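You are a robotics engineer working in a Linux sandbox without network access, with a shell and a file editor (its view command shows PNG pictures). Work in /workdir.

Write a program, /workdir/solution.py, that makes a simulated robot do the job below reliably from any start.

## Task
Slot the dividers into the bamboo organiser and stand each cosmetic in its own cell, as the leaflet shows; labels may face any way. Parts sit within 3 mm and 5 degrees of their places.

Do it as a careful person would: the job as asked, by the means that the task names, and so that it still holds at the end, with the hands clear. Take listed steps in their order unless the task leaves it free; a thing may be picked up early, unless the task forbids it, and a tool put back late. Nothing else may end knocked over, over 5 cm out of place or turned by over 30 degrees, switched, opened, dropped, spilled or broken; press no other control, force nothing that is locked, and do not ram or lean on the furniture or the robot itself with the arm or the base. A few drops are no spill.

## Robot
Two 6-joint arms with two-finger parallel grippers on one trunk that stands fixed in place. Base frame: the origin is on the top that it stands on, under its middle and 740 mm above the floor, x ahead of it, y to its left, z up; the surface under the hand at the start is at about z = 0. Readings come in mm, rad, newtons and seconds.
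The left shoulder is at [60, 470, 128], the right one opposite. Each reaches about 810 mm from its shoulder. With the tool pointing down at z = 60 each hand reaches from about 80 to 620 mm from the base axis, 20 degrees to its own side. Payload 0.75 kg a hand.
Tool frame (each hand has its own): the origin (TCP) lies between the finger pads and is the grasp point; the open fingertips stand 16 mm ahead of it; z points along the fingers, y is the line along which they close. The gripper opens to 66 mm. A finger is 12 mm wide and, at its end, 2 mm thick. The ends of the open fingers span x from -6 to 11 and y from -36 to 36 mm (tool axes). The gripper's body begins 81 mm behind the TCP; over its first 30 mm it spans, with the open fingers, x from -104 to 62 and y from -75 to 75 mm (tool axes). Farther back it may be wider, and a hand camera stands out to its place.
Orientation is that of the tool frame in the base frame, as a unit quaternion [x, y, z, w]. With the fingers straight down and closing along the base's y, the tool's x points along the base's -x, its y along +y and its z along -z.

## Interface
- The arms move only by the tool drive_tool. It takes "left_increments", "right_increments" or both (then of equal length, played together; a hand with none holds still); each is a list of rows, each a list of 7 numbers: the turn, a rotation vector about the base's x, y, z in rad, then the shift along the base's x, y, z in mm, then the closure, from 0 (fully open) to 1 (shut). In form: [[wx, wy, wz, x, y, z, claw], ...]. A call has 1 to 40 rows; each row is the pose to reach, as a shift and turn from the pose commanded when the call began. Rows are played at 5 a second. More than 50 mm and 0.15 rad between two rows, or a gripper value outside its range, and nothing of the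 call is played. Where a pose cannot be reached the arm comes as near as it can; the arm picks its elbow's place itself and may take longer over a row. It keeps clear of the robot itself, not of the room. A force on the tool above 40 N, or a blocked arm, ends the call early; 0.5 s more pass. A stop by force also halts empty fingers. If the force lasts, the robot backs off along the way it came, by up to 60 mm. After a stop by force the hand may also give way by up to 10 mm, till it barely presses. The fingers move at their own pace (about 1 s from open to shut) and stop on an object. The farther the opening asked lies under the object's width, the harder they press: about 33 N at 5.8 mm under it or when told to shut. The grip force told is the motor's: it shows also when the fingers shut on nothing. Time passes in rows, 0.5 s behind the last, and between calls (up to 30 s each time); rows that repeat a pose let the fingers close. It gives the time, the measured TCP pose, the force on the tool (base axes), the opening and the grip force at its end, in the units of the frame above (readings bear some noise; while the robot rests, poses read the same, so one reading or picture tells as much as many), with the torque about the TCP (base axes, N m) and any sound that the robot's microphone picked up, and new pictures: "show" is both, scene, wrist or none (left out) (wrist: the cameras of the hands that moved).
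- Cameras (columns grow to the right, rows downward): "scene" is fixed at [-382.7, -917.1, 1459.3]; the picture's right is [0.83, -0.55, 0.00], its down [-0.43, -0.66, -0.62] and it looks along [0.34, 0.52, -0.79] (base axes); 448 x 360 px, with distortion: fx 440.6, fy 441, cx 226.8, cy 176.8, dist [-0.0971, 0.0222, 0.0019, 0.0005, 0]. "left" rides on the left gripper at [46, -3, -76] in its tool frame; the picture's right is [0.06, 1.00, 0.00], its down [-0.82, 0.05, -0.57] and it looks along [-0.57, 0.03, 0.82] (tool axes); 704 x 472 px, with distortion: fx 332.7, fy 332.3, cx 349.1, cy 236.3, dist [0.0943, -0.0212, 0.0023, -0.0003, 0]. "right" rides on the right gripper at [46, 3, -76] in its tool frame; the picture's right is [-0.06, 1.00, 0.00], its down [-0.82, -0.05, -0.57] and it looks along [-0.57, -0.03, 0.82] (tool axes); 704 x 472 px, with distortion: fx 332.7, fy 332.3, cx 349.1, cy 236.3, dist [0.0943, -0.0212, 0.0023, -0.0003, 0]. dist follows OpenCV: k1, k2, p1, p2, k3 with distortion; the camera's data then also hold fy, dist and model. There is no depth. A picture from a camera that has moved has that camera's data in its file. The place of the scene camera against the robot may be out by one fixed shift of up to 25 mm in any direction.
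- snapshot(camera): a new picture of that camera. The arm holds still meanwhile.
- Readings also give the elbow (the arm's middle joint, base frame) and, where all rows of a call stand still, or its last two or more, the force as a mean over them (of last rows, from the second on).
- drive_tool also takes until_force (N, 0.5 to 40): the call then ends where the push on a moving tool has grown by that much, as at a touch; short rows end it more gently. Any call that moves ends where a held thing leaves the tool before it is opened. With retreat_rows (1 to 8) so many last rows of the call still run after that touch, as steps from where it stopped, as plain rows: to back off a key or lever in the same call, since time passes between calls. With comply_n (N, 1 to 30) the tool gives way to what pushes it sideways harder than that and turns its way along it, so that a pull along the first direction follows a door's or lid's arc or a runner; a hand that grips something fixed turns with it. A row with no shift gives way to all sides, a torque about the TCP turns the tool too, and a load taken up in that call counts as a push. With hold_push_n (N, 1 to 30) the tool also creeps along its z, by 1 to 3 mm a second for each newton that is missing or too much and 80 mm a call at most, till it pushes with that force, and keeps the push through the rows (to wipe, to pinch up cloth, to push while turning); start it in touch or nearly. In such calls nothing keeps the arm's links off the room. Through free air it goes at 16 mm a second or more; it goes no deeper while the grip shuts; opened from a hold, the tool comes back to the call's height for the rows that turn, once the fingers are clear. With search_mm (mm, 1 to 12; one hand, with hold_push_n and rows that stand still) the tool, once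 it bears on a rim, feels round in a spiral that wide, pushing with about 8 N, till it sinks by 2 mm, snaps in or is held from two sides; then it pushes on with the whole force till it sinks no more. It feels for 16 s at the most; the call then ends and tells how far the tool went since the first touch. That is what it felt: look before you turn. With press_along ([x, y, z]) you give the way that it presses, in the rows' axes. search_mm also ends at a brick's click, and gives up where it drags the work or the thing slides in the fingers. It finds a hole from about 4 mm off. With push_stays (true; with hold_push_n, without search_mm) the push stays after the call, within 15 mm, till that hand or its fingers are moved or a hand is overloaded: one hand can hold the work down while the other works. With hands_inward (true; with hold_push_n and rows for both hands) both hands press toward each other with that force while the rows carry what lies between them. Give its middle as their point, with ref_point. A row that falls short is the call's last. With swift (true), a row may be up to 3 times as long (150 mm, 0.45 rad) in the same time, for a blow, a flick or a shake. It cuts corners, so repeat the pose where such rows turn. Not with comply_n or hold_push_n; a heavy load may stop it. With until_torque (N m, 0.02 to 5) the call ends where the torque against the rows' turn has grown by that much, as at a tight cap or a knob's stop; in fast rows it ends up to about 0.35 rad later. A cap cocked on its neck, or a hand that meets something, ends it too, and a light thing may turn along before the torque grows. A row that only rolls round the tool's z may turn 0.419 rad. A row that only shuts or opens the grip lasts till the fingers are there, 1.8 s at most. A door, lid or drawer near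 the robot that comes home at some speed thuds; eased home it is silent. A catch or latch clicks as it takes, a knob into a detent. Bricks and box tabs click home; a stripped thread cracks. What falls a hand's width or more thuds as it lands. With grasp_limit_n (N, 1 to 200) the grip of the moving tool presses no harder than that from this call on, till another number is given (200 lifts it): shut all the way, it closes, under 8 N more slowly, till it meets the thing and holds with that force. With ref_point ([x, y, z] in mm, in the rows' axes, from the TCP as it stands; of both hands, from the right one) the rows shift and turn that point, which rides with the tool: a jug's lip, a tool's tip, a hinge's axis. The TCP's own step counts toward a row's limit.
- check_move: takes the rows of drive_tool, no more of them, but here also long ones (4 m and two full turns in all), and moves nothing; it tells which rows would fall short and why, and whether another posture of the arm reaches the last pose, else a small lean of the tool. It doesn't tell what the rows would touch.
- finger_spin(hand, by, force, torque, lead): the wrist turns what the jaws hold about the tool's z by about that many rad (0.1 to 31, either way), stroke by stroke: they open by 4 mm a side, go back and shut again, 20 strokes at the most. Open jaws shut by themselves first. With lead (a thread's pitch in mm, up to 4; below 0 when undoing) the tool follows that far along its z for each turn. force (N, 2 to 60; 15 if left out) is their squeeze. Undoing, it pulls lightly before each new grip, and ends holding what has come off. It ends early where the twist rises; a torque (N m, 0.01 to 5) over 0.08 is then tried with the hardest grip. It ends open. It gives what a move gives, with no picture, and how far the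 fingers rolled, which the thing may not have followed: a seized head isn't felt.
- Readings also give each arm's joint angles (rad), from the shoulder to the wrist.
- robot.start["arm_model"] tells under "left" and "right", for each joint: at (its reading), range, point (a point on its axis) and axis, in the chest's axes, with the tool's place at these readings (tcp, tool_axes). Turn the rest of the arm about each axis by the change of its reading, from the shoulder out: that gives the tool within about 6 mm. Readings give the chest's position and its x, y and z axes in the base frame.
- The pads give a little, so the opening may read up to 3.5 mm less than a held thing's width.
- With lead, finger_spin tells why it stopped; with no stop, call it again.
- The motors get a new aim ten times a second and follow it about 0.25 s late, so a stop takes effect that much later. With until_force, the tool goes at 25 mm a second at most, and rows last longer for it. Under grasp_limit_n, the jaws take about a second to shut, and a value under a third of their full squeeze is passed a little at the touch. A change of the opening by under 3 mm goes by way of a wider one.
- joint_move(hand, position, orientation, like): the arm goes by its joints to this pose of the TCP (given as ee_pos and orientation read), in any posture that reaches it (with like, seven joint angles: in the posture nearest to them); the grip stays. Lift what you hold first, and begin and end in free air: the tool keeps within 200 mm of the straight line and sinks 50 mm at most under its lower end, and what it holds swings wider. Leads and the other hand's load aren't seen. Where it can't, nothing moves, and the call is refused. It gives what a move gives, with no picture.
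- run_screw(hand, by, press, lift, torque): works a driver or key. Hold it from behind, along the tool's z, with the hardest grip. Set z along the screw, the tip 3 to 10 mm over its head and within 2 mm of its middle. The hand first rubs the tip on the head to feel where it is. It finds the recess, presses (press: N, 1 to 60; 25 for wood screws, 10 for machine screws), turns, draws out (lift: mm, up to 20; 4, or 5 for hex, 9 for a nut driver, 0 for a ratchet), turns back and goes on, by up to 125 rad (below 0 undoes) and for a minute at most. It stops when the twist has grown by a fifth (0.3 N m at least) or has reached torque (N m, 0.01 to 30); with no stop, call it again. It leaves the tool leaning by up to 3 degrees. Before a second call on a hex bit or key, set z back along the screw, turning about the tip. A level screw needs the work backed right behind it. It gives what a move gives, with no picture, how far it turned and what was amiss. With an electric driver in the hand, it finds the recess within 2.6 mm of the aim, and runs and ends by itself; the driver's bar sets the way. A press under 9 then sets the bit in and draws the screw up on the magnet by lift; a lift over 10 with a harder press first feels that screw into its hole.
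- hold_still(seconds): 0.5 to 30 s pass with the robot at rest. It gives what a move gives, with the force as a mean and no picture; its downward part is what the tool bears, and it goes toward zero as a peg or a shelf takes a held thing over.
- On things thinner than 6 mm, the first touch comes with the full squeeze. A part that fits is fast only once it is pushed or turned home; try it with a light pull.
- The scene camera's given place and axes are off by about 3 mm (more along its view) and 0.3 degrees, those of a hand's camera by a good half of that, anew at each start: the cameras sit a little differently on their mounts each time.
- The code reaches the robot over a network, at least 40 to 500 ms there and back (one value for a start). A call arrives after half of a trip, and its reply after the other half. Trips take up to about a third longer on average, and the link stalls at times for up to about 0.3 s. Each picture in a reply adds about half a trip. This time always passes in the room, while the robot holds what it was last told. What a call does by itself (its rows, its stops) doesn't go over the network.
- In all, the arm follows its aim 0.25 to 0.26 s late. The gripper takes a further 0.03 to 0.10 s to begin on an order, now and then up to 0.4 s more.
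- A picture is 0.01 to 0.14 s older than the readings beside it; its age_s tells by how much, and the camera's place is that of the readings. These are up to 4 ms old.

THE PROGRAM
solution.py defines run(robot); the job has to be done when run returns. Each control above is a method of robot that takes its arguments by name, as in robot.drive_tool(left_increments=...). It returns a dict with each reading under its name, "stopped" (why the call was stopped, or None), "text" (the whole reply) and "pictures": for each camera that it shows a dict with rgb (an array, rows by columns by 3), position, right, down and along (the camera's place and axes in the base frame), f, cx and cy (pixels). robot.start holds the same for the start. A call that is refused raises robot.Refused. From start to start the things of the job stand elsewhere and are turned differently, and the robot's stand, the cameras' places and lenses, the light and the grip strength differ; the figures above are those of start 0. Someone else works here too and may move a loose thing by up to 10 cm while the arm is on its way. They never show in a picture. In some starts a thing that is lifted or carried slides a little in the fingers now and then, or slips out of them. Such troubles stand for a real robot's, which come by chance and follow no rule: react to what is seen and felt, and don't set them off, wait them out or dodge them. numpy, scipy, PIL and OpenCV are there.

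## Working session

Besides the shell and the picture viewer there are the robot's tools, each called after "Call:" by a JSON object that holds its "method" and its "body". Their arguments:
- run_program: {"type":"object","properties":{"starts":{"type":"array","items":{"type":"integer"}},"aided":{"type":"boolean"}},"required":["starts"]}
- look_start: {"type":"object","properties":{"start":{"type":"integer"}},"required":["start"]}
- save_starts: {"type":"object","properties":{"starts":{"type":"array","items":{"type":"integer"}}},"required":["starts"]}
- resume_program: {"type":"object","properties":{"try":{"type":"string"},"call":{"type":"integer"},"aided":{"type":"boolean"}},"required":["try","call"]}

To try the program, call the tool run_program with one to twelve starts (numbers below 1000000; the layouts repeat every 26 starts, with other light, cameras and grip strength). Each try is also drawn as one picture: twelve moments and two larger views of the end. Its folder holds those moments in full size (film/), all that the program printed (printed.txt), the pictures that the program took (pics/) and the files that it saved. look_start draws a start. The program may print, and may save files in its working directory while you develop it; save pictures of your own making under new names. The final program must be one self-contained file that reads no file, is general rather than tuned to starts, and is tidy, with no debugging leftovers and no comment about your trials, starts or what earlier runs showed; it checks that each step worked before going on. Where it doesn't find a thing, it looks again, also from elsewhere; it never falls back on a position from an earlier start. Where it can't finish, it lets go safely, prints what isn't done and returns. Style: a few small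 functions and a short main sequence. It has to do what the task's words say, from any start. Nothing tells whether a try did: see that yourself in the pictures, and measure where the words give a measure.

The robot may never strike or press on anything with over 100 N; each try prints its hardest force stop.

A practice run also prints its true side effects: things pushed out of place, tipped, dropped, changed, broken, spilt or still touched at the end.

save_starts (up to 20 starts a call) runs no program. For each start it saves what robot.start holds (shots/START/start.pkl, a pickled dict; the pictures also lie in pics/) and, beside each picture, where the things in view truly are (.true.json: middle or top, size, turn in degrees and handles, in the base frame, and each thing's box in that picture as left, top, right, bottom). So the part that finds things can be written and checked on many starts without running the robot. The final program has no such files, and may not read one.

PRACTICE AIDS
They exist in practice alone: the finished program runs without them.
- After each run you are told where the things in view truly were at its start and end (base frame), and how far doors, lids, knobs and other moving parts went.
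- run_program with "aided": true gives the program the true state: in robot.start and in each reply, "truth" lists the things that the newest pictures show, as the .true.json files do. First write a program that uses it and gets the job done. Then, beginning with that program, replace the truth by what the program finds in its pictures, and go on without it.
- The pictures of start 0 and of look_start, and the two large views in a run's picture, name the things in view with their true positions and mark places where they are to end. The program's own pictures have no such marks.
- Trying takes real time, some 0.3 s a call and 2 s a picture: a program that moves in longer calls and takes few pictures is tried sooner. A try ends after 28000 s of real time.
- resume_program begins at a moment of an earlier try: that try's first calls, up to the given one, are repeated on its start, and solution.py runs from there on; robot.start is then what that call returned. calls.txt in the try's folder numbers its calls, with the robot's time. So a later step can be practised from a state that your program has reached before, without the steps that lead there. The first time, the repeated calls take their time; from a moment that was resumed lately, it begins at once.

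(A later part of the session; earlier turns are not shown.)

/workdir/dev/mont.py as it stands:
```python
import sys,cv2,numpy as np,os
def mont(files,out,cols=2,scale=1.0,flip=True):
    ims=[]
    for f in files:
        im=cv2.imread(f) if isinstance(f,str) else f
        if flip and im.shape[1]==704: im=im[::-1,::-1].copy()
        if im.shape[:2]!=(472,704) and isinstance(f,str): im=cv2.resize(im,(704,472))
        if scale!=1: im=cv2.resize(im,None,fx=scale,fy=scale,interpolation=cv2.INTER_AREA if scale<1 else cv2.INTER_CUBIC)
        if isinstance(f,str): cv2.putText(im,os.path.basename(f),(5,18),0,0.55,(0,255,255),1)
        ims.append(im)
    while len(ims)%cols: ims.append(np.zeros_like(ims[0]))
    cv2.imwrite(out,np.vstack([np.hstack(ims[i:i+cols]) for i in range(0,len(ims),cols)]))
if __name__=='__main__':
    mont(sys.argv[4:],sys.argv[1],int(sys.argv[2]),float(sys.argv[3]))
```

```bash
cd /workdir && cat src/f_colour.py src/g_scene.py
```

```text
# ---------------------------------------------------------------- colours

# Redness, blueness and brightness of each colour, and the spread of its brightness. The first three are backgrounds.
COLOURS = {"felt": (0.06, 0.13, 4.6, 0.35), "table": (-0.03, 0.08, 5.1, 0.25), "wall": (-0.13, 0.33, 4.6, 0.4),
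           "beige": (0.2, -0.19, 4.75, 0.4), "gold": (0.28, -0.68, 4.4, 0.5), "teal": (-0.61, 0.02, 4.55, 0.4),
           "silver": (0.03, 0.06, 4.8, 0.6), "purple": (0.33, 0.69, 4.25, 0.4), "black": (0.05, 0.07, 3.5, 0.3),
           "brown": (0.27, -0.13, 4.3, 0.4), "red": (1.2, 0.2, 4.25, 0.4), "pink": (0.52, 0.24, 5.0, 0.4),
           "orange": (0.65, -0.52, 4.6, 0.4), "white": (0.01, 0.0, 5.3, 0.45), "green": (-0.66, -0.32, 4.4, 0.4),
           "yellow": (0.15, -0.87, 4.8, 0.4), "blue": (-0.33, 0.64, 4.4, 0.4)}


def tints(view, board):
    """Redness, blueness and brightness of a picture, balanced on the felt and the table."""
    logs = np.log(view.rgb + 8)
    raw = np.dstack([logs[..., 0] - logs[..., 1], logs[..., 2] - logs[..., 1], logs.mean(2)])
    x, y = np.mgrid[-300:200:6, -420:420:6].reshape(2, -1)
    felt = (np.abs(x) < 140) & (np.abs(y) < 360)
    ground = carry(inv(view.camera) @ board, np.c_[x, y, FELT * felt])
    cast = sample(raw, view.pixels(ground)) - np.where(felt[:, None], (0.06, 0.13, 4.72), (-0.03, 0.08, 5.21))
    raw -= np.median(np.vstack([cast[view.shows(ground)], (0, -0.06, -0.3)]), 0).astype(np.float32)
    raw[view.rgb.min(2) > 235, :2] = 0
    return raw


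def covered(view, blocks):
    """Which pixels of the halved picture look toward the blocks."""
    mask = np.zeros(np.array(view.free.shape) // 2, np.uint8)
    for block in blocks:
        points = carry(inv(view.camera) @ block.pose, np.mgrid[-1:1:15j, -1:1:15j, 0:2:5j].reshape(3, -1).T * block.half)
        if (points[:, 2] > 10).any():
            cv2.fillConvexPoly(mask, cv2.convexHull(np.int32(view.pixels(points[points[:, 2] > 10]) / 2)), 1)
    return mask > 0


def likeness(view, board, backdrops):
    """For each pixel of the halved picture, how much it looks like each colour; it counts less on the backdrops."""
    red, blue, light = np.moveaxis(cv2.pyrDown(view.tints), -1, 0)
    odds = []
    for a, b, level, spread in COLOURS.values():
        strength = float(np.hypot(a, b))
        fade, hue = ((red - a) * a + (blue - b) * b) / strength, (red * b - blue * a) / strength
        widths = 0.25 * strength + 0.025, 0.08 * strength + 0.035, spread
        odds.append(np.exp(-0.5 * sum((miss / width) ** 2 for miss, width in zip((fade, hue, light - level), widths))) / float(np.prod(widths)))
    on_board = covered(view, [board])
    ground = np.where(on_board, odds[0] + 0.1 * odds[1], odds[1] + odds[2]) + 4
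    weight = np.where(covered(view, backdrops), np.float32(110), np.float32(255))
    return np.dstack([np.uint8(weight * one / (one + ground)) for one in odds])


def colour_at(thing, z):
    """The numbers of a cosmetic's colours at these heights."""
    numbers = np.array([list(COLOURS).index(section[4]) for section in thing.sections])
    return numbers[np.searchsorted([section[1] for section in thing.sections[:-1]], z)]


def colour_match(thing, poses, views):
    """How well each pose explains the pictures: the thing's colours within its outline and not beside it."""
    z = np.linspace(3, thing.height - 3, 12)
    radius = np.interp(z, *thing.profile)
    offsets, total, count = radius[:, None] * [-1, -0.6, 0.6, 1] + [-4, 0, 0, 4], np.zeros(len(poses)), 12
    for view in views:
        local = inv(view.camera) @ poses
        points, axis = carry(local, z[:, None] * [0, 0, 1]), local[:, None, :3, 2]
        side = np.cross(axis, unit(points))
        met = z - radius * (axis * unit(points)).sum(-1) / (norm(side, axis=-1) + 0.01)
        pixels = view.pixels(points[:, :, None] + unit(side)[:, :, None] * offsets[..., None])
        column, row = np.moveaxis(np.clip(pixels + 0.5, 0, np.array(view.free.shape[::-1]) - 1).astype(int), -1, 0)
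        like, seen = view.likeness[row // 2, column // 2, colour_at(thing, met)[..., None]], view.free[row, column]
        total, count = total + ((like * seen) @ [-0.6, 1, 1, -0.6]).sum(1) / 255, count + seen[..., 1:3].sum((1, 2))
    return total / count


def ring_match(thing, views):
    """How golden the pictures are where a cosmetic's ring should be; this tells the ends of a plain one apart."""
    level, yellow = (thing.sections[0][1] + thing.sections[1][0]) / 2, [0.0]
    for view in views:
        local = inv(view.camera) @ thing.pose
        facing = np.arctan2(*inv(local)[[1, 0], 3])
        points = carry(local, around(facing + np.linspace(-1, 1, 9), thing.sections[0][3], level, 0, 0, 1)[:, 0])
        yellow += list(-sample(view.tints, view.pixels(points[view.shows(points)]))[:, 1])
    return np.mean(np.clip(yellow, 0, 0.25))


def colour_votes(views, spots):
    """How much the pictures agree that a patch of each colour is at each spot."""
    votes, voters = np.zeros((*spots.shape[:-1], len(COLOURS)), np.float32), np.full(spots.shape[:-1], 2)
    for view in views:
        local = carry(inv(view.camera), spots)
        seen = view.shows(local)
        column, row = (view.pixels(local[seen]) / 2).astype(int).T
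        patches = cv2.morphologyEx(view.likeness, cv2.MORPH_OPEN, np.ones((5, 5)))
        votes[seen] += patches[row, column] - 0.8 * cv2.blur(patches, (41, 41))[row, column]
        voters += seen
    return votes / voters[..., None]


def peaks(spots, votes, count, apart=35):
    """The spots with the most votes, well apart."""
    for _ in range(count):
        best = spots[np.unravel_index(votes.argmax(), votes.shape)]
        votes = np.where(norm(spots - best, axis=-1) < apart, -np.inf, votes)
        yield best
# ---------------------------------------------------------------- the scene

SURE, LIKELY = 0.85, 0.72


class Scene:
    """What is known of the table: the fixtures, and where each loose thing is."""

    def __init__(self, arms, views):
        self.tray, self.board = calibrate(arms, views)
        sheet = [edge((-60, y, 0), (-60, y, 300), (0, -y / 210, 0), 10) for y in (-210, 210)] + [edge((-60, -210, 0), (-60, 210, 0), (0, 0, 1), 10)]
        lip = np.vstack([rectangle(121, 90, 6, step=6), rectangle(114, 83, 6, -1, step=6)])
        leaflet = Block("leaflet", self.board @ shift(172, 0, 5.7) @ turn("y", deg(30)) @ shift(60), (120, 420, 300), np.vstack(sheet))
        rim = Block("tub", self.board @ shift(74, -519, 84), (242, 180, 6), lip[(np.abs(lip[:, 0, :2]) < (96, 65)).any(1)])
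        for thing in leaflet, rim:
            refit(thing, views, [], (0, 0, 0.02, 4, 4, 0), (7, 5, 3, 2))
        self.backdrops = [leaflet, rim] + [Block("tub", rim.pose @ shift(z=-84), size) for size in ((228, 166, 90), (200, 140, 135))]
        self.floors = [Block("table", shift(z=-100), (4000, 4000, 100)), Block("board", self.board, (289, 730, FELT)),
                       Block("organiser", self.tray, (144, 188, FLOOR))]
        self.fixtures = self.backdrops + self.floors + [
            Block("organiser", self.tray @ shift(x, y), (144 if y else 8, 188 if x else 8, RIM)) for x, y in ((68, 0), (-68, 0), (0, 90), (0, -90))] + [
            Block("wall", self.board @ shift(y=680), (2000, 200, 1500)), Round("trunk", shift(), [(0, 700, 52, 52, None)])] + [
            Round("shoulder", shift(60, y), [(0, 12, 105, 105, None), (12, 180, 68, 68, None)]) for y in (-470, 470)]
        self.loose = []

    def others(self, *things):
        return [other for other in self.fixtures + self.loose if other not in things]

    def study(self, view):
        view.tints = tints(view, self.board)
        view.likeness = likeness(view, self.floors[1], self.backdrops)
        return view

    def ground(self, points):
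        """The height of whatever a thing would stand on there."""
        return np.max([(np.abs(carry(inv(floor.pose), points)[..., :2]) < floor.half[:2]).all(-1) * (floor.pose[2, 3] + floor.height)
                       for floor in self.floors], 0)

    def grounded(self, thing, poses):
        """The poses of a cosmetic let down to the ground, and made upright where they nearly are."""
        middle = shift(z=thing.height / 2)
        upright = shift(*(poses @ middle)[:, :3, 3].T) @ inv(middle)
        poses = np.where(leaning(poses)[:, None, None] < deg(12), upright, poses)
        rings = carry(poses, np.r_[0, thing.profile[0, 1:]][:, None] * [0, 0, 1])
        return shift(z=(self.ground(rings) + thing.profile[1] * np.sin(leaning(poses))[:, None] - rings[..., 2]).max(1)) @ poses

    def best_pose(self, thing, poses, views):
        """The pose that best matches a cosmetic's colours, after some rounds of shaking the best of the given ones."""
        chance, middle, others = np.random.default_rng(0), shift(z=thing.height / 2), self.others(thing)
        for size in 0.7 ** np.arange(6):
            poses = self.grounded(thing, poses)
            room = clearance(others, carry(poses, np.linspace(10, thing.height - 10, 5)[:, None] * [0, 0, 1])).min(1)
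            scores = colour_match(thing, poses, views) - 0.02 * np.maximum(7 - room, 0)
            best = poses[scores.argmax()]
            sway = 0.2 * (leaning(best) > 0.01)
            shakes = chance.normal(size=(80, 6)) * [sway, sway, 0, 5, 5, 5] * size * (np.arange(80) > 0)[:, None]
            poses = best @ middle @ twist(shakes) @ inv(middle)
        return scores.max(), best

    def pin_down(self, thing, views):
        """Fit a cosmetic to its edges, trying either end up unless it stands. Returns how sure the fit is."""
        starts, spread, found = [thing.pose], (0, 0, 0, 3, 3, 0), []
        if leaning(thing.pose) > 0.01:
            ends = np.array([np.eye(4), shift(z=thing.height) @ turn("x", np.pi)])
            starts, spread = (thing.pose @ ends[:, None] @ shift(z=[-4.0, 0, 4])).reshape(-1, 4, 4), (0.1, 0.1, 0.1, 3, 3, 1.5)
        scores = colour_match(thing, np.array(starts), views)
        for thing.pose in np.array(starts)[scores > scores.max() - 0.2]:
            share = refit(thing, views, self.others(thing), spread, (6, 4, 3, 2)).mean()
            found.append((share + 0.5 * colour_match(thing, thing.pose[None], views)[0], ring_match(thing, views), thing.pose))
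        note("pin", thing.name, np.array([f[:2] for f in found]).ravel())
        sureness, _, thing.pose = max(found, key=lambda one: one[0] + 2 * one[1])
        return sureness

    def find_cosmetic(self, thing, spots, votes, views):
        """Look for a cosmetic, standing, lying or leaning, at the spots that have its colour. Returns how sure it is."""
        levels = np.flatnonzero(spots[0, 0, :, 2] < thing.height)
        standing = votes[:, :, levels, colour_at(thing, spots[0, 0, levels, 2] - FELT / 2)].sum(-1)
        low, high = thing.sections[thing.name.endswith("lipstick")][:2]
        attitudes = turn("z", deg(np.arange(0, 360, 20.0)))[:, None] @ turn("y", deg([25, 45, 65, 90]))
        seats = (attitudes[:, :, None] @ shift(z=-np.linspace(low + 6, high - 6, 4))).reshape(-1, 4, 4)
        found = []
        for upright, fallen in zip(peaks(spots[:, :, 0], standing, 8), peaks(spots[:, :, :6], votes[:, :, :6, colour_at(thing, low + 1)], 8)):
            for spot, poses in (upright, shift(*upright)[None]), (fallen, shift(*fallen) @ seats):
                near = [view for view in views if view.covers(spot)]
                thing.pose = self.best_pose(thing, poses, near)[1]
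                found.append((self.pin_down(thing, near), thing.pose))
                if found[-1][0] > SURE:
                    break
            sureness, thing.pose = max(found, key=lambda one: one[0])
            if sureness > SURE:
                break
        votes[thing.distance(spots) < 4] = 0
        return sureness

    def find_cosmetics(self, things, views):
        """Search the whole table for these cosmetics, the plain-coloured ones last. Returns those that are not seen."""
        self.loose = [thing for thing in self.loose if thing not in things]
        spots = np.moveaxis(np.mgrid[20:680:6.0, -540:480:6, 12:100:8], 0, -1)
        votes, missing = colour_votes(views, spots) * (clearance(self.others(), spots) > 3)[..., None], []
        for thing in sorted(things, key=lambda one: one.sections[1][4] in ("gold", "brown") or one.sections[0][4] == "white"):
            (self.loose if self.find_cosmetic(thing, spots, votes, views) > LIKELY else missing).append(thing)
        return missing

    def find_dividers(self, views):
        """The dividers that stand on the board, the long ones first."""
        across, along = np.arange(-150, 150.0), np.arange(-370, 370.0)
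        grid = carry(self.board, np.stack(np.broadcast_arrays(across, along[:, None], FELT + 32), -1))
        wood, seen = 0, 0.5
        for view in views:
            pixels = view.project(grid)
            warmth = np.clip((view.tints[..., 0] - view.tints[..., 1] - 0.1) / 0.3, 0, 1)
            wood, seen = wood + sample(warmth * view.free, pixels), seen + sample(view.free, pixels)
        wood, found = np.float32((wood / seen) ** 3 * (clearance(self.fixtures, grid) > 15)), []
        for kind, length in [("long", 171)] * 2 + [("short", 127)] * 3:
            score = 1.3 * cv2.blur(wood, (5, length)) - 0.3 * cv2.blur(wood, (5, length + 30))
            row, column = np.unravel_index(score.argmax(), score.shape)
            wood[:, max(column - 15, 0):column + 16] = 0
            found.append(Divider(kind, self.board @ flat(across[column], along[row], deg(90), FELT)))
        for thing in found:
            if refit(thing, views, found + self.fixtures, (0, 0, 0.02, 2, 5, 0), (6, 4, 3, 2, 2)).mean() < 0.35:
                raise Trouble(f"a {thing.name} is not to be seen")
        return found


def leaning(pose):
    return np.arccos(np.clip(pose[..., 2, 2], -1, 1))
```

```bash
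cd /workdir && cat src/h_plan.py dev/w2.py dev/m_div.py dev/build.py dev/wrap.py dev/lib.py
```

```text
# ---------------------------------------------------------------- planning

BITE = shift(3, 0, 10)
LIFT, STAND_OFF, PLAY = 55.0, 50.0, 7.0
GOOD, FAIR = 26.0, 16.0
# The hand behind the fingers as balls (x, y, z, radius): its rail, its camera, its bracket and the wrist.
BODY = np.array([(x, y, -87, 21) for x in (-20, 10) for y in np.linspace(-62, 62, 9)] + [(32, 0, -90, 18), (51, 0, -81, 19)]
                + [(x, y, -117, 32) for x in (-55, -75, -95) for y in (-6, 6)] + [(0, 0, z, 42) for z in (-120, -150, -180, -210)])


def hand_balls(gap):
    z = np.array([16.7, 11, 5, -2, -10, -20, -30, -42, -55, -68])
    near, far, inner, outer = (np.interp(z, (-68, -55, -40, -20, 0, 16.7), sizes) for sizes in (
        (-30, -27, -22, -14.6, -7.3, -1.2), (28, 26, 22, 15.3, 12, 9.1), (8, 6.5, 5, 3.2, 1.5, 0), (45, 29, 27, 19, 10, 2)))
    return np.vstack([np.c_[x, side * (gap / 2 + y), z, np.clip(-z / 20, 0, 4)]
                      for x in (near, (near + far) / 2, far) for y in (inner, outer) for side in (-1, 1)] + [BODY])


def room(arm, q, balls, things):
    """How far the arm, and the balls that ride on its tool, keep from the things."""
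    elbow, wrist, tool = arm.links(q)
    forearm = np.linspace(elbow[..., :3, 3], wrist[..., :3, 3], 6, axis=-2)
    points, radii = np.concatenate([carry(tool, balls[:, :3]), forearm], -2), np.r_[balls[:, 3], 75, 50, 45, 45, 45, 45]
    return (clearance(things, points) - radii).min(-1)


def lift_off(scene, thing):
    """The shift that lifts a thing clear: straight up, unless something overhangs it."""
    angles = deg(np.arange(0, 360, 45))
    ways = np.vstack([(0, 0, LIFT), np.c_[18 * np.cos(angles), 18 * np.sin(angles), np.full(8, LIFT)]])
    points = carry(thing.pose, thing.shell) + ways[:, None, None] * np.array([0.4, 0.7, 1])[:, None, None]
    free = np.minimum(clearance(scene.others(thing, *scene.floors), points).min((1, 2)), 8)
    return shift(*ways[np.argmax(free + 5 * (np.arange(9) == 0)) if isinstance(thing, Cosmetic) else 0])


def rate(scene, arm, thing, pose, grips, gap, lift, ignore=()):
    """For each grip on a thing at this pose: the best spin about the thing's axis, and its score (below 0: no way)."""
    tools = (pose @ thing.spins @ grips[:, None]).reshape(-1, 4, 4)
    stations = [tools, tools @ shift(z=-STAND_OFF), lift @ tools, tools @ shift(z=-STAND_OFF / 2), shift(*lift[:3, 3] / 2) @ tools]
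    q = arm.joints_for(np.array(stations))
    itself = copy(thing)
    itself.pose = pose
    near = [other for other in scene.others(thing, *scene.floors, *ignore) if other.distance(pose[None, :3, 3])[0] < 330 or other.name == "wall"]
    reach, slant = slack(q).min(0), np.degrees(leaning(tools @ DOWN))
    free = np.where((reach > 0.03) & (slant < 62), 14.0, -1.0)
    for number, angles in enumerate(q):
        left = free > 0
        touchable = scene.floors + [itself] * (number in (0, 3))
        clear = room(arm, angles[left], hand_balls(gap), touchable) > 1.5
        free[left] = np.minimum(free[left], np.where(clear, room(arm, angles[left], hand_balls(gap), near) - 2, -1))
    score = np.where(free > 0, 10 + 6 * np.sqrt(np.abs(free)) + 40 * np.minimum(reach, 0.25) - slant / 6 - slant ** 2 / 600, -1).reshape(len(grips), -1)
    return thing.spins[score.argmax(1)], score.max(1)


Move = namedtuple("Move", "score arm width spin grip goal lift")


def plan(scene, arms, thing, goal, start=None, ignore=()):
    """The best way for one hand to take a thing to the goal; None if there is none."""
    moves = []
    start, lift = (thing.pose, lift_off(scene, thing)) if start is None else (start, shift(z=LIFT))
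    for arm in arms:
        for place, width, dislike in thing.holds:
            grips = shift(*place) @ turn("y", deg(np.arange(-130, 131, 10.0))) @ DOWN @ inv(BITE)
            spins, taking = rate(scene, arm, thing, start, grips, width + 2 * PLAY, lift, ignore)
            grips, spins, taking = grips[taking > 0], spins[taking > 0], taking[taking > 0]
            if len(grips):
                turns, leaving = rate(scene, arm, thing, goal, grips, width + PLAY + 2, shift(z=LIFT), ignore)
                moves += [Move(0.6 * min(one, two) + 0.2 * (one + two) - dislike, arm, width, spin, grip, goal @ end, lift)
                          for one, two, grip, spin, end in zip(taking, leaving, grips, spins, turns) if two > 0]
    return max(moves, key=lambda move: move.score, default=None)


def free_spots(scene, arms, thing, goal):
    """Level places with room to stand a thing on its way to the goal, the best first."""
    spots = np.moveaxis(np.mgrid[110:560:10.0, -400:400:10, 30:31], 0, -1)[:, :, 0]
    ground = scene.ground(spots)
    level = np.all([scene.ground(spots + (x, y, 0)) == ground for x in (-22, 22) for y in (-22, 22)], 0) & (ground < FLOOR)
    merit = np.minimum(clearance(scene.others(thing, *scene.floors), spots), 85) - 999 * ~level - 99 * (clearance(scene.stands, spots) < 40)
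    for place in thing.pose, goal:
        arm = min(arms, key=lambda one: norm(one.shoulder[:2, 3] - place[:2, 3]))
        distance = norm(spots[..., :2] - arm.shoulder[:2, 3], axis=-1)
        merit -= 0.4 * np.maximum(np.abs(distance - 380) - 110, 0) + 0.02 * norm(spots - place[:3, 3], axis=-1)
    return [shift(*spot[:2], scene.ground(spot[None])[0]) for spot in peaks(spots, merit, 8, 55)]


def stopovers(scene, arms, thing, goal):
    """Poses to leave a thing in, each with the pose to take it to next and a handicap.

    A fallen thing that can only be gripped from straight above is first laid down somewhere more open.
    """
    spots = free_spots(scene, arms, thing, goal)
    yield from ((spot, goal, 0) for spot in spots)
    if leaning(thing.pose) > 0.01:
        for spot, yaw in product(spots[:5], deg(np.arange(0, 360, 45))):
            lying = scene.grounded(thing, (spot @ turn("z", yaw) @ turn("y", deg(90)) @ shift(z=-thing.height / 2))[None])[0]
            if np.ptp(scene.ground(carry(lying, 1.2 * thing.shell - (0, 0, 10)))) == 0:
                yield lying, spot, 5


def by_way_of_spot(scene, arms, thing, goal, onward=True):
    """The best move to a place from which a thing can go on, and the score of the worse of the two legs."""
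    best = None, -np.inf
    for stop, then, handicap in stopovers(scene, arms, thing, goal):
        if best[1] > GOOD - handicap:
            break
        first = plan(scene, arms, thing, stop)
        second = plan(scene, arms, thing, then, stop) if first and onward else first
        if second and min(first.score, second.score) - handicap > best[1]:
            best = first, min(first.score, second.score) - handicap
    return best


def next_move(scene, arms, thing, goal, movable):
    """What to move next, and how, to get a thing to its goal: directly, by way of a free spot, or after clearing the way."""
    direct = plan(scene, arms, thing, goal)
    if direct and direct.score > GOOD:
        return thing, direct
    first, score = by_way_of_spot(scene, arms, thing, goal) if isinstance(thing, Cosmetic) else (None, -np.inf)
    if direct and direct.score > max(score - 5, FAIR):
        return thing, direct
    if score > FAIR:
        return thing, first
    sites = np.array([thing.pose[:3, 3], goal[:3, 3]]) + (0, 0, 40)
    for other in sorted((one for one in movable if one is not thing), key=lambda one: one.distance(sites).min())[:4]:
        freed = plan(scene, arms, thing, goal, ignore=[other])
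        if freed and freed.score > (direct.score + 3 if direct else 0) and (aside := by_way_of_spot(scene, arms, other, other.pose, False)[0]):
            return other, aside
    if direct or first:
        return thing, direct or first
    raise Trouble(f"there is no way to move the {thing.name}")


def exits(arm, q):
    """Joint angles above the given ones from which to travel on, the best first."""
    tool = arm.tool_at(q)
    aside = np.vstack([(0, 0)] + [size * np.array([np.cos(angle), np.sin(angle)]) for size in (50, 100, 160) for angle in deg(np.arange(0, 360, 30))])
    ways = np.array([(x, y, max(height - tool[2, 3], 0)) for height in (240, 200, 160, 0) for x, y in aside])
    ways = ways[np.argsort(norm(ways[:, :2], axis=1) - 1.5 * ways[:, 2], kind="stable")]
    angles = arm.joints_for(shift(*ways.T) @ tool)
    return angles[(slack(angles) > 0.02) & (np.abs(angles - q).max(1) < 1.5)]


def route(scene, arm, goal, balls, load=None):
    """Joint angles that lead up from where the arm is, across and down to the goal, clear of everything."""
    things = scene.others(load)

    def clear(start, end, margin):
        count = int(max(norm((arm.tool_at(start) - arm.tool_at(end))[:3, 3]) / 10, np.abs(end - start).max() / 0.08)) + 2
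        return room(arm, np.linspace(start, end, count), balls, things).min() > margin

    for wish in (22, 14, 8, 3):
        ends = [(q, min(wish, room(arm, q, balls, things) - 1.5)) for q in (arm.q, goal)]
        ups, downs = (list(islice((via for via in exits(arm, q) if clear(q, via, margin)), 4)) for q, margin in ends)
        for middle in [], [arm.joints_for(stance(300, -250 * arm.sign, 260, 0, 0))]:
            for up, down in product(ups, downs):
                way = [up, *middle, down]
                if all(clear(start, end, wish) for start, end in zip(way, way[1:])):
                    note("route", wish, len(middle), arm.tool_at(up)[:3, 3], arm.tool_at(down)[:3, 3])
                    return [*way, goal]
    raise Trouble(f"the {arm.side} arm has no free way")


def stance(x, y, z, yaw, tilt):
    return flat(x, y, deg(yaw), z) @ turn("y", deg(tilt)) @ DOWN
from lib import *
import lib,time
KEY=dict(zip(COSMETICS,NAMES))
def goals(S,D,C):
    G=[S.tray@flat(x,0,deg(90),FLOOR) for x in(22,-22)]+[S.tray@flat(0,y,0,FLOOR) for y in(-44,0,44)]
    cell={n:S.tray@shift(44-44*(k//4),66-44*(k%4),FLOOR) for k,n in enumerate(COSMETICS)}
    return list(zip(D,G))+[(c,cell[c.name]) for c in C]
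def world(n):
    run=[r for r in RUNS if r.endswith('start%d'%n)]
    if run:
        arms,views,tray,board=calibrated(run[0]); lib.calibrate=lambda a,v:(tray,board); S=Scene(arms,views)
        f=f'/workdir/dev/world{n}.pkl'
        if not os.path.exists(f):
            for v in views: S.study(v)
            D=S.find_dividers(views); S.loose=list(D); C=[Cosmetic(k) for k in COSMETICS]; print(S.find_cosmetics(C,views)); pickle.dump([t.pose for t in D+C],open(f,'wb'))
        P=pickle.load(open(f,'rb')); D=[Divider('long' if k<2 else 'short',P[k]) for k in range(5)]; C=[Cosmetic(k) for k in COSMETICS]
        for c,p in zip(C,P[5:]): c.pose=p
    else:
        F=Fake(shot(n)); arms=[Arm(F,s) for s in('left','right')]; T=truth(n); tray=true_tray(n)
        lib.calibrate=lambda a,v:(tray,tray@shift(20)); S=Scene(arms,[])
        D=[Divider('long' if k<2 else 'short',tray@flat(-92+54*k,245,deg(90),8)) for k in range(5)]; C=[]
        for name in COSMETICS:
            t=T.get(KEY[name])
            if t: c=Cosmetic(name); C.append(c); c.pose=shift(*t['centre'][:2],t['foot_top_z'][0])
    S.loose=D+C; S.stands=[Block('stand',d.pose,(110,20,12)) for d in D]
    return arms,S,D,C
def dry(n):
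    arms,S,D,C=world(n); out=[]; t0=time.time(); todo=goals(S,D,C); wishes=[]
    lib.note=lambda *w: wishes.append(w[1:3]) if w[0]=='route' else None
    for a in arms: a.q=a.joints_for(stance(330,-400*a.sign,280,0,0))
    for k,(th,goal) in enumerate(todo):
        for it in range(5):
            try: who,m=next_move(S,arms,th,goal,[t for t,_ in todo[k:] if t in C])
            except Trouble as e: out.append('FAIL '+th.name); th.pose=goal; break
            a=m.arm; tool=who.pose@m.spin@m.grip; end=m.goal@m.grip; fin=who is th and norm(m.goal[:3,3]-goal[:3,3])<1
            sl=lambda t:np.degrees(leaning(t@DOWN))
            try:
                route(S,a,a.joints_for(tool@shift(z=-STAND_OFF)),hand_balls(m.width+14)); a.q=a.joints_for(m.lift@tool)
                load=carry(inv(tool)@who.pose,who.shell); route(S,a,a.joints_for(shift(z=LIFT)@end),np.vstack([hand_balls(m.width),np.c_[load,0*load[:,0]]]),who)
            except Trouble: out.append('NOROUTE')
            a.q=a.joints_for(end@shift(z=-STAND_OFF)); who.pose=m.goal
            if m.score<GOOD or not fin or sl(end)>25: out.append('%s%s%s %s%.0f(%.0f,%.0f)'%('' if who is th else '!',who.name[:5],'' if fin else '>lie' if leaning(m.goal)>.1 else '>spot',a.side[0],m.score,sl(tool),sl(end)))
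            if fin: break
        else: out.append('LOOP')
    print(n,'%.0fs'%(time.time()-t0),*out,'| routes',[w for w in wishes if w!=(22,0)],flush=True)
if __name__=='__main__':
    for n in map(int,sys.argv[1:]): dry(n)
SURVEY = {
    "left": [(130, 140, 260, -30, 10), (120, 185, 230, -15, 0), (180, 150, 250, 55, 0),
             (470, 300, 220, -105, 0), (420, 280, 260, -165, 10), (430, 80, 280, 180, 25)],
    "right": [(440, -110, 280, -90, 15), (390, -70, 230, -45, 5), (150, -340, 270, 45, 10), (130, -170, 240, 30, 10)]}


def stance(x, y, z, yaw, tilt):
    return flat(x, y, deg(yaw), z) @ turn("y", deg(tilt)) @ DOWN

def off(goal, arm):
    return step_between(goal, arm.tool) * [57.3, 57.3, 57.3, 1, 1, 1]

def settle(arm, goal, within=0.4, tries=8):
    for k in range(tries):
        note("  settle", off(goal, arm), arm.force)
        if norm(step_between(goal, arm.tool) * LEVER * [0.4, 0.4, 0.4, 1, 1, 1]) < within:
            return
        arm.glide(goal)

def run(robot):
    left, right = arms = [Arm(robot, side) for side in ("left", "right")]
    def park(arm):
        arm.follow([arm.joints_for(stance(330, -400 * arm.sign, 280, 0, 0))], 35, 0)
    park(right)
    views = []
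    for arm in arms:
        for k, view in enumerate(SURVEY[arm.side]):
            arm.follow([arm.joints_for(stance(*view))], 35, 0)
            views.append(arm.look())
        if arm is left: park(arm)
    tray, board = calibrate(arms, views)
    for v in views: v.tints = tints(v, board)
    box = Block("tray", tray @ shift(z=FELT), (144, 188, 40))
    D = find_dividers(views, board, [box])
    right.follow([right.joints_for(stance(150, -150, 200, 35, 25))], 35, 0)
    arm = left
    for k, d in enumerate(D[:2]):
        grip = shift(22, 0, 28) @ DOWN @ shift(x=-3)
        goal = tray @ flat(22 - 44 * k, 0, deg(90), FLOOR)
        arm.follow([arm.joints_for(shift(z=130) @ d.pose @ grip)], 35, 0)
        arm.glide(shift(z=50) @ d.pose @ grip, 25)
        v = arm.look()
        refit(d, [v], D, (0, 0, 0.01, 2, 2, 1))
        arm.set_gap(24)
        arm.glide(d.pose @ grip)
        settle(arm, d.pose @ grip, 0.8)
        arm.set_gap(0)
        note("gripped", arm.gap, off(d.pose @ grip, arm), arm.force)
        held = inv(arm.tool) @ d.pose
        arm.glide(shift(z=25) @ arm.tool, 8)
        note("lifted", arm.gap, arm.force)
        arm.glide(shift(z=110) @ arm.tool, 25)
        arm.look()
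        grip = inv(held)
        arm.follow([arm.joints_for(shift(z=130) @ goal @ grip)], 30, 0)
        arm.glide(shift(z=40) @ goal @ grip, 20)
        settle(arm, shift(z=40) @ goal @ grip)
        arm.look()
        v = right.look()
        d.pose = arm.tool @ held
        refit(d, [v], [], (0.02, 0.02, 0.02, 2, 2, 2))
        for z in (34, 28, 20, 10, 0, -5):
            arm.glide(shift(z=z) @ goal @ grip, 4, 0)
            note("down", z, off(goal @ grip, arm), arm.force)
        right.look()
        arm.glide(arm.tool, 4, 0)
        arm.set_gap(20)
        arm.glide(shift(z=60) @ arm.tool, 15)
        arm.set_gap(66)
        v = arm.look()
        d.pose = goal
        refit(d, [v, right.look()], [], (0.02, 0.02, 0.02, 2, 2, 5), (7, 5, 3, 2))
        arm.glide(shift(z=70) @ arm.tool, 25)
"""build.py [main file] [--final]: concatenate the modules into solution.py"""
import sys,glob,re
args=[a for a in sys.argv[1:] if a[0]!='-']
files=sorted(glob.glob('/workdir/src/[a-y]_*.py'))+[args[0] if args else '/workdir/src/z_main.py']
text='\n\n\n'.join(open(f).read().strip('\n') for f in files)+'\n'
if '--final' in sys.argv: text=re.sub(r'(?m)^ *note\(.*\n','',text)
else:
    res=[a[9:].split(':') for a in sys.argv if a.startswith('--resume=')]
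    text+='RESUME = %r\n'%((res[0][0],int(res[0][1])) if res else None,)+open('/workdir/dev/wrap.py').read()
compile(text,'solution.py','exec'); open('/workdir/solution.py','w').write(text); print(len(text.splitlines()),'lines')


# ---------------------------------------------------------------- development log
import pickle as _pickle, time as _time, traceback as _traceback
_run = run


def _packed(reply):
    out = dict(reply)
    out["pictures"] = {k: {**p, "rgb": cv2.imencode(".png", p["rgb"])[1]} for k, p in (reply.get("pictures") or {}).items()}
    return out


def _unpacked(reply):
    return {**reply, "pictures": {k: {**p, "rgb": cv2.imdecode(p["rgb"], 1)} for k, p in reply["pictures"].items()}}


class _Logged:
    def __init__(self, robot):
        self._robot, self.start, self.Refused, self.calls, self.old = robot, robot.start, robot.Refused, [], []
        if RESUME:
            past = _pickle.load(open("/workdir/runs/%s/log.pkl" % RESUME[0], "rb"))
            self.start, self.old = _unpacked(past["start"]), past["calls"][:RESUME[1]]

    def __getattr__(self, name):
        def call(**args):
            if len(self.calls) < len(self.old):
                old = self.old[len(self.calls)]
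                assert old[0] == name, ("replay differs", len(self.calls), old[0], name)
                self.calls.append(old)
                return _unpacked(old[2])
            reply = getattr(self._robot, name)(**args)
            self.calls.append((name, args, _packed(reply)))
            return reply
        return call


_NOTES = []


def note(*words):
    _NOTES.append("[%d] " % len(_LOG.calls) + " ".join(np.array2string(w, precision=2, suppress_small=True, max_line_width=250) if isinstance(w, np.ndarray) else "%.2f" % w if isinstance(w, float) else str(w) for w in words))


def run(robot):
    global _LOG
    _LOG = _Logged(robot)
    began = _time.process_time(), _time.time()
    try:
        _run(_LOG)
    except Exception:
        _NOTES.append(_traceback.format_exc())
        print(_traceback.format_exc()[-900:])
    finally:
        print("calls %d pics %d cpu %.0f real %.0f" % (len(_LOG.calls), sum(len(c[2]["pictures"]) for c in _LOG.calls), _time.process_time() - began[0], _time.time() - began[1]))
        _pickle.dump(dict(start=_packed(robot.start), calls=_LOG.calls), open("log.pkl", "wb"))
        open("notes.txt", "w").write("\n".join(_NOTES) + "\n")
import glob,sys,pickle,json,os
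sys.path.insert(0,'/workdir/dev')
for _f in sorted(glob.glob('/workdir/src/[a-y]_*.py')): exec(compile(open(_f).read(),_f,'exec'))
np.set_printoptions(precision=2,suppress=True,linewidth=200)
class Fake:
    def __init__(s,start): s.start=start
def shot(n): return pickle.load(open(f'/workdir/shots/{n}/start.pkl','rb'))
def unpack(r):
    r=dict(r); r['pictures']={k:{**p,'rgb':cv2.imdecode(p['rgb'],1)} for k,p in r['pictures'].items()}; return r
def log(run):
    return pickle.load(open(f'/workdir/runs/{run}/log.pkl','rb'))
def note(*w):
    if os.environ.get('V'): print(*[np.round(x,2) if isinstance(x,(float,np.ndarray)) else x for x in w])
class End(Exception): pass
class Replay:
    class Refused(Exception): pass
    def __init__(s,run):
        d=log(run); s.start=unpack(d['start']); s.calls=d['calls']; s.n=0
    def __getattr__(s,name):
        def call(**k):
            if s.n>=len(s.calls): raise End
            nm,a,r=s.calls[s.n]; s.n+=1
            assert nm==name,(s.n,nm,name)
            return unpack(r)
        return call
RUNS=['008_start0','008_start17']+['009_start%d'%n for n in (1,2,4,6,10,11,14,15,19,20,21,23)]
def survey_views(run,allv=False):
    d=log(run); F=Fake(unpack(d['start'])); arms=[Arm(F,s) for s in('left','right')]; views=[]
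    for nm,a,r in d['calls']:
        if nm=='snapshot':
            A=arms[a['camera']=='right']; F.snapshot=lambda camera,r=r:unpack(r); views.append(A.look())
        else:
            for A in arms: A.read(r)
    if run.startswith('008') and not allv: views=views[:7]+views[13:22]
    return arms,views
def truth(n):
    out={}
    for m in (n%26,n%26+26):
      for f in glob.glob(f'/workdir/shots/{m}/pics/*.true.json'):
        if m!=n%26 and n<26: continue
        for t in json.load(open(f))['things']:
            if 'divider' in t['name']: out.setdefault('dividers',set()).add(tuple(t['centre']))
            else: out[t['name']]=t
    return out
def calibrated(run,allv=False):
    arms,views=survey_views(run,allv); tray,board,A=pickle.load(open('/workdir/dev/calib.pkl','rb'))[run]
    for a,e in zip(arms,A): a.error=e
    for v in views: v.align()
    return arms,views,tray,board
NAMES=['primer bottle','face mist','lip gloss','kabuki brush','red lipstick','pink lipstick','orange lipstick','blush stick','blue nail varnish','green nail varnish','yellow nail varnish']
def true_tray(n):
    d=min(truth(n)['dividers']); return flat(295+50*round((d[0]+92-295)/50),d[1]-245,0) if len(truth(n)['dividers'])<5 and (d[0]-203)%50==0 or len(truth(n)['dividers'])==5 else None
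def rectified(v,O,U,W,ur,wr,S,grid=10,gam=.7):
    u=np.arange(ur[0],ur[1],1/S); w=np.arange(wr[1],wr[0],-1/S); P=np.array(O)+u[None,:,None]*np.array(U)+w[:,None,None]*np.array(W)
    im=cv2.remap(np.uint8(255*(v.rgb[:,:,::-1]/255)**gam),v.project(P.reshape(-1,3)).reshape(len(w),len(u),2).astype(np.float32),None,cv2.INTER_CUBIC); ov=im.copy()
    if grid:
      for a in range(int(np.ceil(ur[0]/grid))*grid,ur[1],grid):
        x=int(round((a-ur[0])*S)); cv2.line(ov,(x,0),(x,im.shape[0]),(0,255,255))
      for a in range(int(np.ceil(wr[0]/grid))*grid,wr[1],grid):
        y=int(round((wr[1]-a)*S)); cv2.line(ov,(0,y),(im.shape[1],y),(0,255,255)); cv2.putText(im,str(a),(0,y+3),0,.33,(0,255,0))
    return cv2.addWeighted(im,.8,ov,.2,0)
```

View /workdir/start0/pics/000_scene.png

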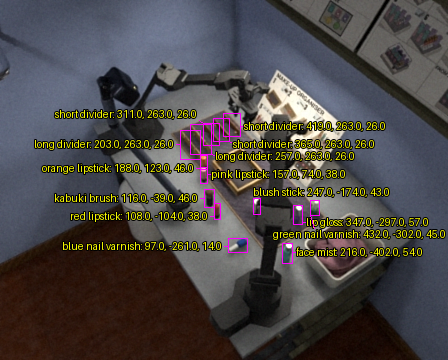

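```bash
cd /workdir && ls runs runs/011_start0 v && cat runs/011_start0/notes.txt | cut -c1-220 | head -80 && cat dev/m_survey.py dev/pics.py dev/crop.py
```

```text
runs:
002_start1
004_start0
005_start0
005_start12
006_start12
007_start0
007_start17
008_start0
008_start17
009_start1
009_start10
009_start11
009_start14
009_start15
009_start19
009_start2
009_start20
009_start21
009_start23
009_start4
009_start6
010_start0
010_start2
011_start0

runs/011_start0:
calls.txt
film
film.png
log.pkl
notes.txt
pics
printed.txt
solution.py

v:
a.png
all15.png
b.png
c.png
carve.png
lefts.png
p.png
scenes0.png
scenes1.png
scenes2.png
[22] lock left [ 0.01  0.01  0.   -0.88 -0.43  1.79] [0.98]
[22] lock right [ 0.03  0.02  0.01  0.53 -0.7   2.84] [0.95]
[22] calibration [ 0.26 -0.39  0.13 -0.65 -0.6  -0.15  0.57 -0.17 -0.08 -2.87  0.15 -3.33] [295.4   15.83  -0.    19.9    0.08  -0.  ] [0.96 0.92 0.91 0.89 0.97 0.95 0.94 0.93 0.96 0.99 0.83 0.72 0.87 0.79 0.81 0.74 0.77
[22] divider long -113.00 245.00 0.7026723
[22] divider long -59.00 245.00 0.62327516
[22] divider short 50.00 245.00 0.7117984
[22] divider short -4.00 245.00 0.673295
[22] divider short 105.00 245.00 0.6694637
[22] refit long divider [-0.   -0.   -0.02  0.95  0.13  0.  ] [0.   0.   0.04 0.04 0.07 0.  ] [0.89 0.9  0.85 0.66 0.9  0.84]
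[22] refit long divider [-0.   -0.    0.05  0.97  0.17  0.  ] [0.   0.   0.05 0.04 0.06 0.  ] [0.87 0.91 0.82 0.86 0.92 0.85]
[22] refit short divider [-0.    0.   -0.06  0.06  0.31  0.  ] [0.   0.   0.08 0.06 0.1  0.  ] [0.78 0.84 0.76 0.7  0.62]
[22] refit short divider [-0.    0.    0.02  0.03  0.3   0.  ] [0.   0.   0.08 0.06 0.08 0.  ] [0.75 0.85 0.72 0.81 0.87 0.69 0.4  0.57]
[22] refit short divider [-0.   -0.   -0.05 -0.83  0.13  0.  ] [0.   0.   0.08 0.06 0.13 0.  ] [0.69 0.52 0.65 0.58 0.36]
[26] refit long divider [ 0.   -0.    0.   -0.27 -1.09  0.34] [0.   0.   0.06 0.05 0.65 0.7 ] [0.96]
[28]   settle [ 0.36  0.2  -0.13  0.12  1.63 -1.74] [ 0.7 -0.8 -1.1]
[29]   settle [-0.51 -0.19  0.35  0.82 -1.62  0.63] [ 0.3 -0.1  0. ]
[30]   settle [ 0.23  0.23 -0.14 -0.55  0.86 -2.  ] [ 0.4 -0.7 -1.3]
[31]   settle [-0.05 -0.16  0.02 -0.04  0.21  0.08] [-2.   4.1  0.5]
[32] gripped 3.00 [-0.29 -0.29  0.03  0.5  -0.61 -0.03] [-1.  -0.4  0.8]
[33] lifted 3.00 [-0.1 -1.5 -1.3]
[37]   settle [ 0.06 -0.    0.28  1.13  1.38  2.18] [-2.9  5.3 -1.8]
[38]   settle [-0.01 -0.07  0.19  0.67  0.69  1.49] [-4.3  5.6 -1.9]
[39]   settle [ 0.14  0.09  0.09 -1.05 -0.22  0.17] [-2.8  5.5 -0.5]
[40]   settle [-0.11  0.   -0.06 -0.07 -0.85  0.27] [-4.4  6.1 -2.3]
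[41]   settle [-0.08 -0.14 -0.06  0.55 -0.69  0.86] [-2.9  5.7 -1.5]
[42]   settle [-0.18 -0.09 -0.06  0.32 -1.13  0.92] [-0.4  1.1 -0.3]
[43]   settle [-0.18 -0.09 -0.05  0.31 -0.66  0.21] [ 0.1  1.3 -1.5]
[44]   settle [ 0.01 -0.07  0.11  0.34  0.1   0.35] [-0.2 -0.3 -0.4]
[47] refit long divider [ 0.28 -0.65  0.01  0.98  1.44  0.76] [0.6  0.81 0.76 1.23 0.65 1.56] [0.67]
[48] down 34 [ 0.16 -0.08 -0.07  0.81 -0.3  32.82] [ 0.7 -1.7 -0.9]
[49] down 28 [-0.08 -0.17 -0.07  0.5  -0.13 29.4 ] [-2.1  3.2  0.1]
[50] down 20 [-0.02 -0.07 -0.09  0.15 -0.21 19.71] [ 0.7 -1.  -0.4]
[51] down 10 [-0.02 -0.06 -0.1  -0.08  0.05  9.59] [-1.8  4.3 -0.9]
[52] down 0 [-0.18 -0.07  0.03  0.59 -0.96  0.33] [ 1.6 -2.7 -0.1]
[53] down -5 [-0.33 -0.2   0.02  0.81 -1.3  -0.14] [ 1.1 -1.7  4.7]
[60] refit long divider [ 0.4   0.28  0.03  0.28 -0.44  1.31] [0.32 0.15 0.06 0.05 0.24 0.28] [0.88 0.69]
[64] refit long divider [-0.    0.   -0.03 -0.07 -0.58  0.11] [0.   0.   0.06 0.05 0.67 0.72] [0.95]
[66]   settle [ 0.22  0.01 -0.01 -0.5   1.28  0.4 ] [ 1.6 -0.2 -1.1]
[67]   settle [ 0.23  0.14  0.02 -0.53  0.72 -0.83] [ 0.5  0.6 -1.8]
[68]   settle [-0.49 -0.13  0.1   0.23 -1.43  1.92] [-0.2  0.3  0. ]
[69]   settle [-0.11 -0.01  0.01  0.26 -0.54 -0.18] [ 2.1 -2.1 -2. ]
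[70] gripped 3.00 [ 0.03 -0.15 -0.16  0.59 -0.13 -0.17] [ 3.3 -2.4 -0.6]
[71] lifted 3.00 [ 0.3  0.6 -1.1]
[75]   settle [-0.25 -0.19 -0.21 -0.18 -2.09  0.62] [ 3.  -7.9  0.1]
[76]   settle [ 0.05  0.16  0.01 -0.82 -0.48  0.49] [ 3.1 -7.8  0.2]
[77]   settle [ 0.09 -0.14 -0.07 -0.39  1.22  0.84] [ 1.5 -2.2 -1.9]
[78]   settle [-0.14  0.05 -0.2  -1.23  0.42  1.21] [-1.4  2.8 -0.6]
[79]   settle [ 0.05  0.13 -0.06 -0.77  0.07 -0.93] [ 1.  -3.1 -0.2]
[80]   settle [ 0.02  0.07  0.02 -0.31 -0.15  0.55] [-1.   1.  -1.3]
[81]   settle [ 0.17 -0.11 -0.04  0.34  0.35  0.53] [-0.8  2.  -1.7]
[82]   settle [-0.39 -0.18  0.04  0.54 -1.64  0.76] [ 2.2 -4.7  1.1]
[85] refit long divider [ 0.05 -0.5  -0.06  0.87  1.33  1.21] [0.61 0.41 0.4  0.68 0.59 1.15] [0.79]
[86] down 34 [ 0.05  0.16 -0.07  1.35  1.84 32.79] [-1.3  1.7  0.2]
[87] down 28 [-0.16 -0.11  0.01  0.88 -0.13 27.31] [ 0.3  1.2 -1.5]
[88] down 20 [-0.06  0.02 -0.01 -0.48  0.4  18.66] [-2.2  4.1 -2.5]
[89] down 10 [ 0.07  0.15 -0.02 -0.47  0.16 10.21] [-1.9  3.8 -2.2]
[90] down 0 [-0.02  0.08  0.05  0.33 -0.    1.39] [ 2.5 -5.3  1.3]
[91] down -5 [-0.18  0.07  0.19  0.79 -0.34 -0.77] [-1.3  3.   3.8]
[98] refit long divider [ 0.1  -0.01 -0.12  0.19 -0.04  0.61] [0.25 0.14 0.06 0.06 0.24 0.2 ] [0.93 0.65]
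SURVEY = {
    "left": [(130, 140, 260, -30, 10), (150, 90, 230, -105, 0), (120, 185, 230, -15, 0), (180, 150, 250, 55, 0),
             (470, 300, 220, -105, 0), (420, 280, 260, -165, 10), (430, 80, 280, 180, 25)],
    "right": [(130, -170, 240, 30, 10), (140, -150, 220, 90, 5), (100, -210, 220, -30, 0), (440, -110, 280, -90, 15),
              (390, -70, 230, -45, 5), (150, -340, 270, 45, 10), (460, -410, 230, 75, 0), (430, -340, 280, 120, 10), (350, -400, 230, 150, 5)]}


def stance(x, y, z, yaw, tilt):
    return flat(x, y, deg(yaw), z) @ turn("y", deg(tilt)) @ DOWN


def run(robot):
    left, right = arms = [Arm(robot, side) for side in ("left", "right")]
    def park(arm):
        arm.follow([arm.joints_for(stance(330, -400 * arm.sign, 280, 0, 0))], 35, 0)
    park(right)
    for arm in arms:
        for k, view in enumerate(SURVEY[arm.side]):
            note(arm.side, k, arm.follow([arm.joints_for(stance(*view))], 35, 0) * LEVER)
            robot.snapshot(camera=arm.side)
        if FINGERS:
            arm.follow([arm.joints_for(stance(430, -40 * arm.sign, 240, 0, 5))], 35, 0)
            for gap in (66, 50, 35, 22, 12, 4):
                arm.set_gap(gap, 3)
                robot.snapshot(camera=arm.side)
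            arm.set_gap(66)
        park(arm)
FINGERS = False
"""pics.py RUN cols scale call-numbers...: montage of the snapshots at/before those call numbers"""
from lib import *
from mont import mont
d=log(sys.argv[1]); ims=[]
for k in map(int,sys.argv[4:]):
    while not d['calls'][k-1][2]['pictures']: k-=1
    for p in unpack(d['calls'][k-1][2])['pictures'].values():
        im=np.uint8(255*(p['rgb'][::-1,::-1,::-1]/255)**.7).copy(); cv2.putText(im,str(k),(5,25),0,.8,(0,255,255),2); ims.append(im)
mont(ims,'/workdir/v/p.png',int(sys.argv[2]),float(sys.argv[3]),False)
from lib import *
from mont import mont
def crops(views,P,n=4,half=70,size=340,draw=None):
    out=[]
    for v in views:
        p=carry(inv(v.camera),[P]); 
        if v.shows(p)[0]: 
            c=v.pixels(p)[0]; h=half*333/p[0,2]; s=size/2/h
            M=np.array([[-s,0,size/2+s*c[0]],[0,-s,size/2+s*c[1]]]); im=cv2.warpAffine(np.uint8(255*(v.rgb[:,:,::-1]/255)**.7),M,(size,size),flags=cv2.INTER_CUBIC)
            if draw:
                for x in draw(v): cv2.circle(im,tuple(map(int,M@np.r_[x,1])),1,(0,255,0),-1)
            out.append((norm(p),im))
    out=[i for _,i in sorted(out,key=lambda x:x[0])][:n]
    return out+[np.zeros((size,size,3),np.uint8)]*(n-len(out))
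if __name__=='__main__':
    ims=[]
    for run,names in (('009_start2',['kabuki brush']),('008_start17',['blue nail varnish','yellow nail varnish']),('009_start6',['red lipstick'])):
        arms,views,tray,board=calibrated(run); n=int(run.split('start')[1]); T=truth(n); G=tray@inv(true_tray(n))
        for k in names: print(T[k],tray[:2,3]); ims+=crops(views,carry(G,[T[k]['centre']])[0],5,size=300)
    mont(ims,'/workdir/v/p.png',5,1,False)
```

```bash
cd /workdir/dev && export OMP_NUM_THREADS=1 OPENBLAS_NUM_THREADS=1 && python pics.py 011_start0 2 0.8 26 35 45 46 58 59 && cat ../runs/011_start0/calls.txt | sed -n 20,62p | cut -c1-120
```

```text
20 44.1 s snapshot
21 46.8 s drive_tool
22 46.9 s snapshot
23 51.1 s drive_tool
24 56.1 s drive_tool
25 58.1 s drive_tool
26 58.2 s snapshot
27 59.9 s drive_tool
28 62.1 s drive_tool
29 63.6 s drive_tool
30 65.0 s drive_tool
31 66.4 s drive_tool
32 67.8 s drive_tool
33 70.0 s drive_tool
34 72.5 s drive_tool
35 72.5 s snapshot
36 76.6 s drive_tool
37 79.0 s drive_tool
38 80.4 s drive_tool
39 82.0 s drive_tool
40 83.5 s drive_tool
41 84.9 s drive_tool
42 86.3 s drive_tool
43 87.9 s drive_tool
44 89.3 s drive_tool
45 90.7 s drive_tool
46 90.8 s snapshot
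47 91.0 s snapshot
48 92.6 s drive_tool
49 94.2 s drive_tool
50 96.0 s drive_tool
51 97.8 s drive_tool
52 99.6 s drive_tool
53 101.2 s drive_tool
54 101.3 s snapshot
55 102.8 s drive_tool
56 104.0 s drive_tool
57 106.2 s drive_tool
58 108.7 s drive_tool
59 108.8 s snapshot
60 109.0 s snapshot
61 111.0 s drive_tool
62 114.5 s drive_tool
```

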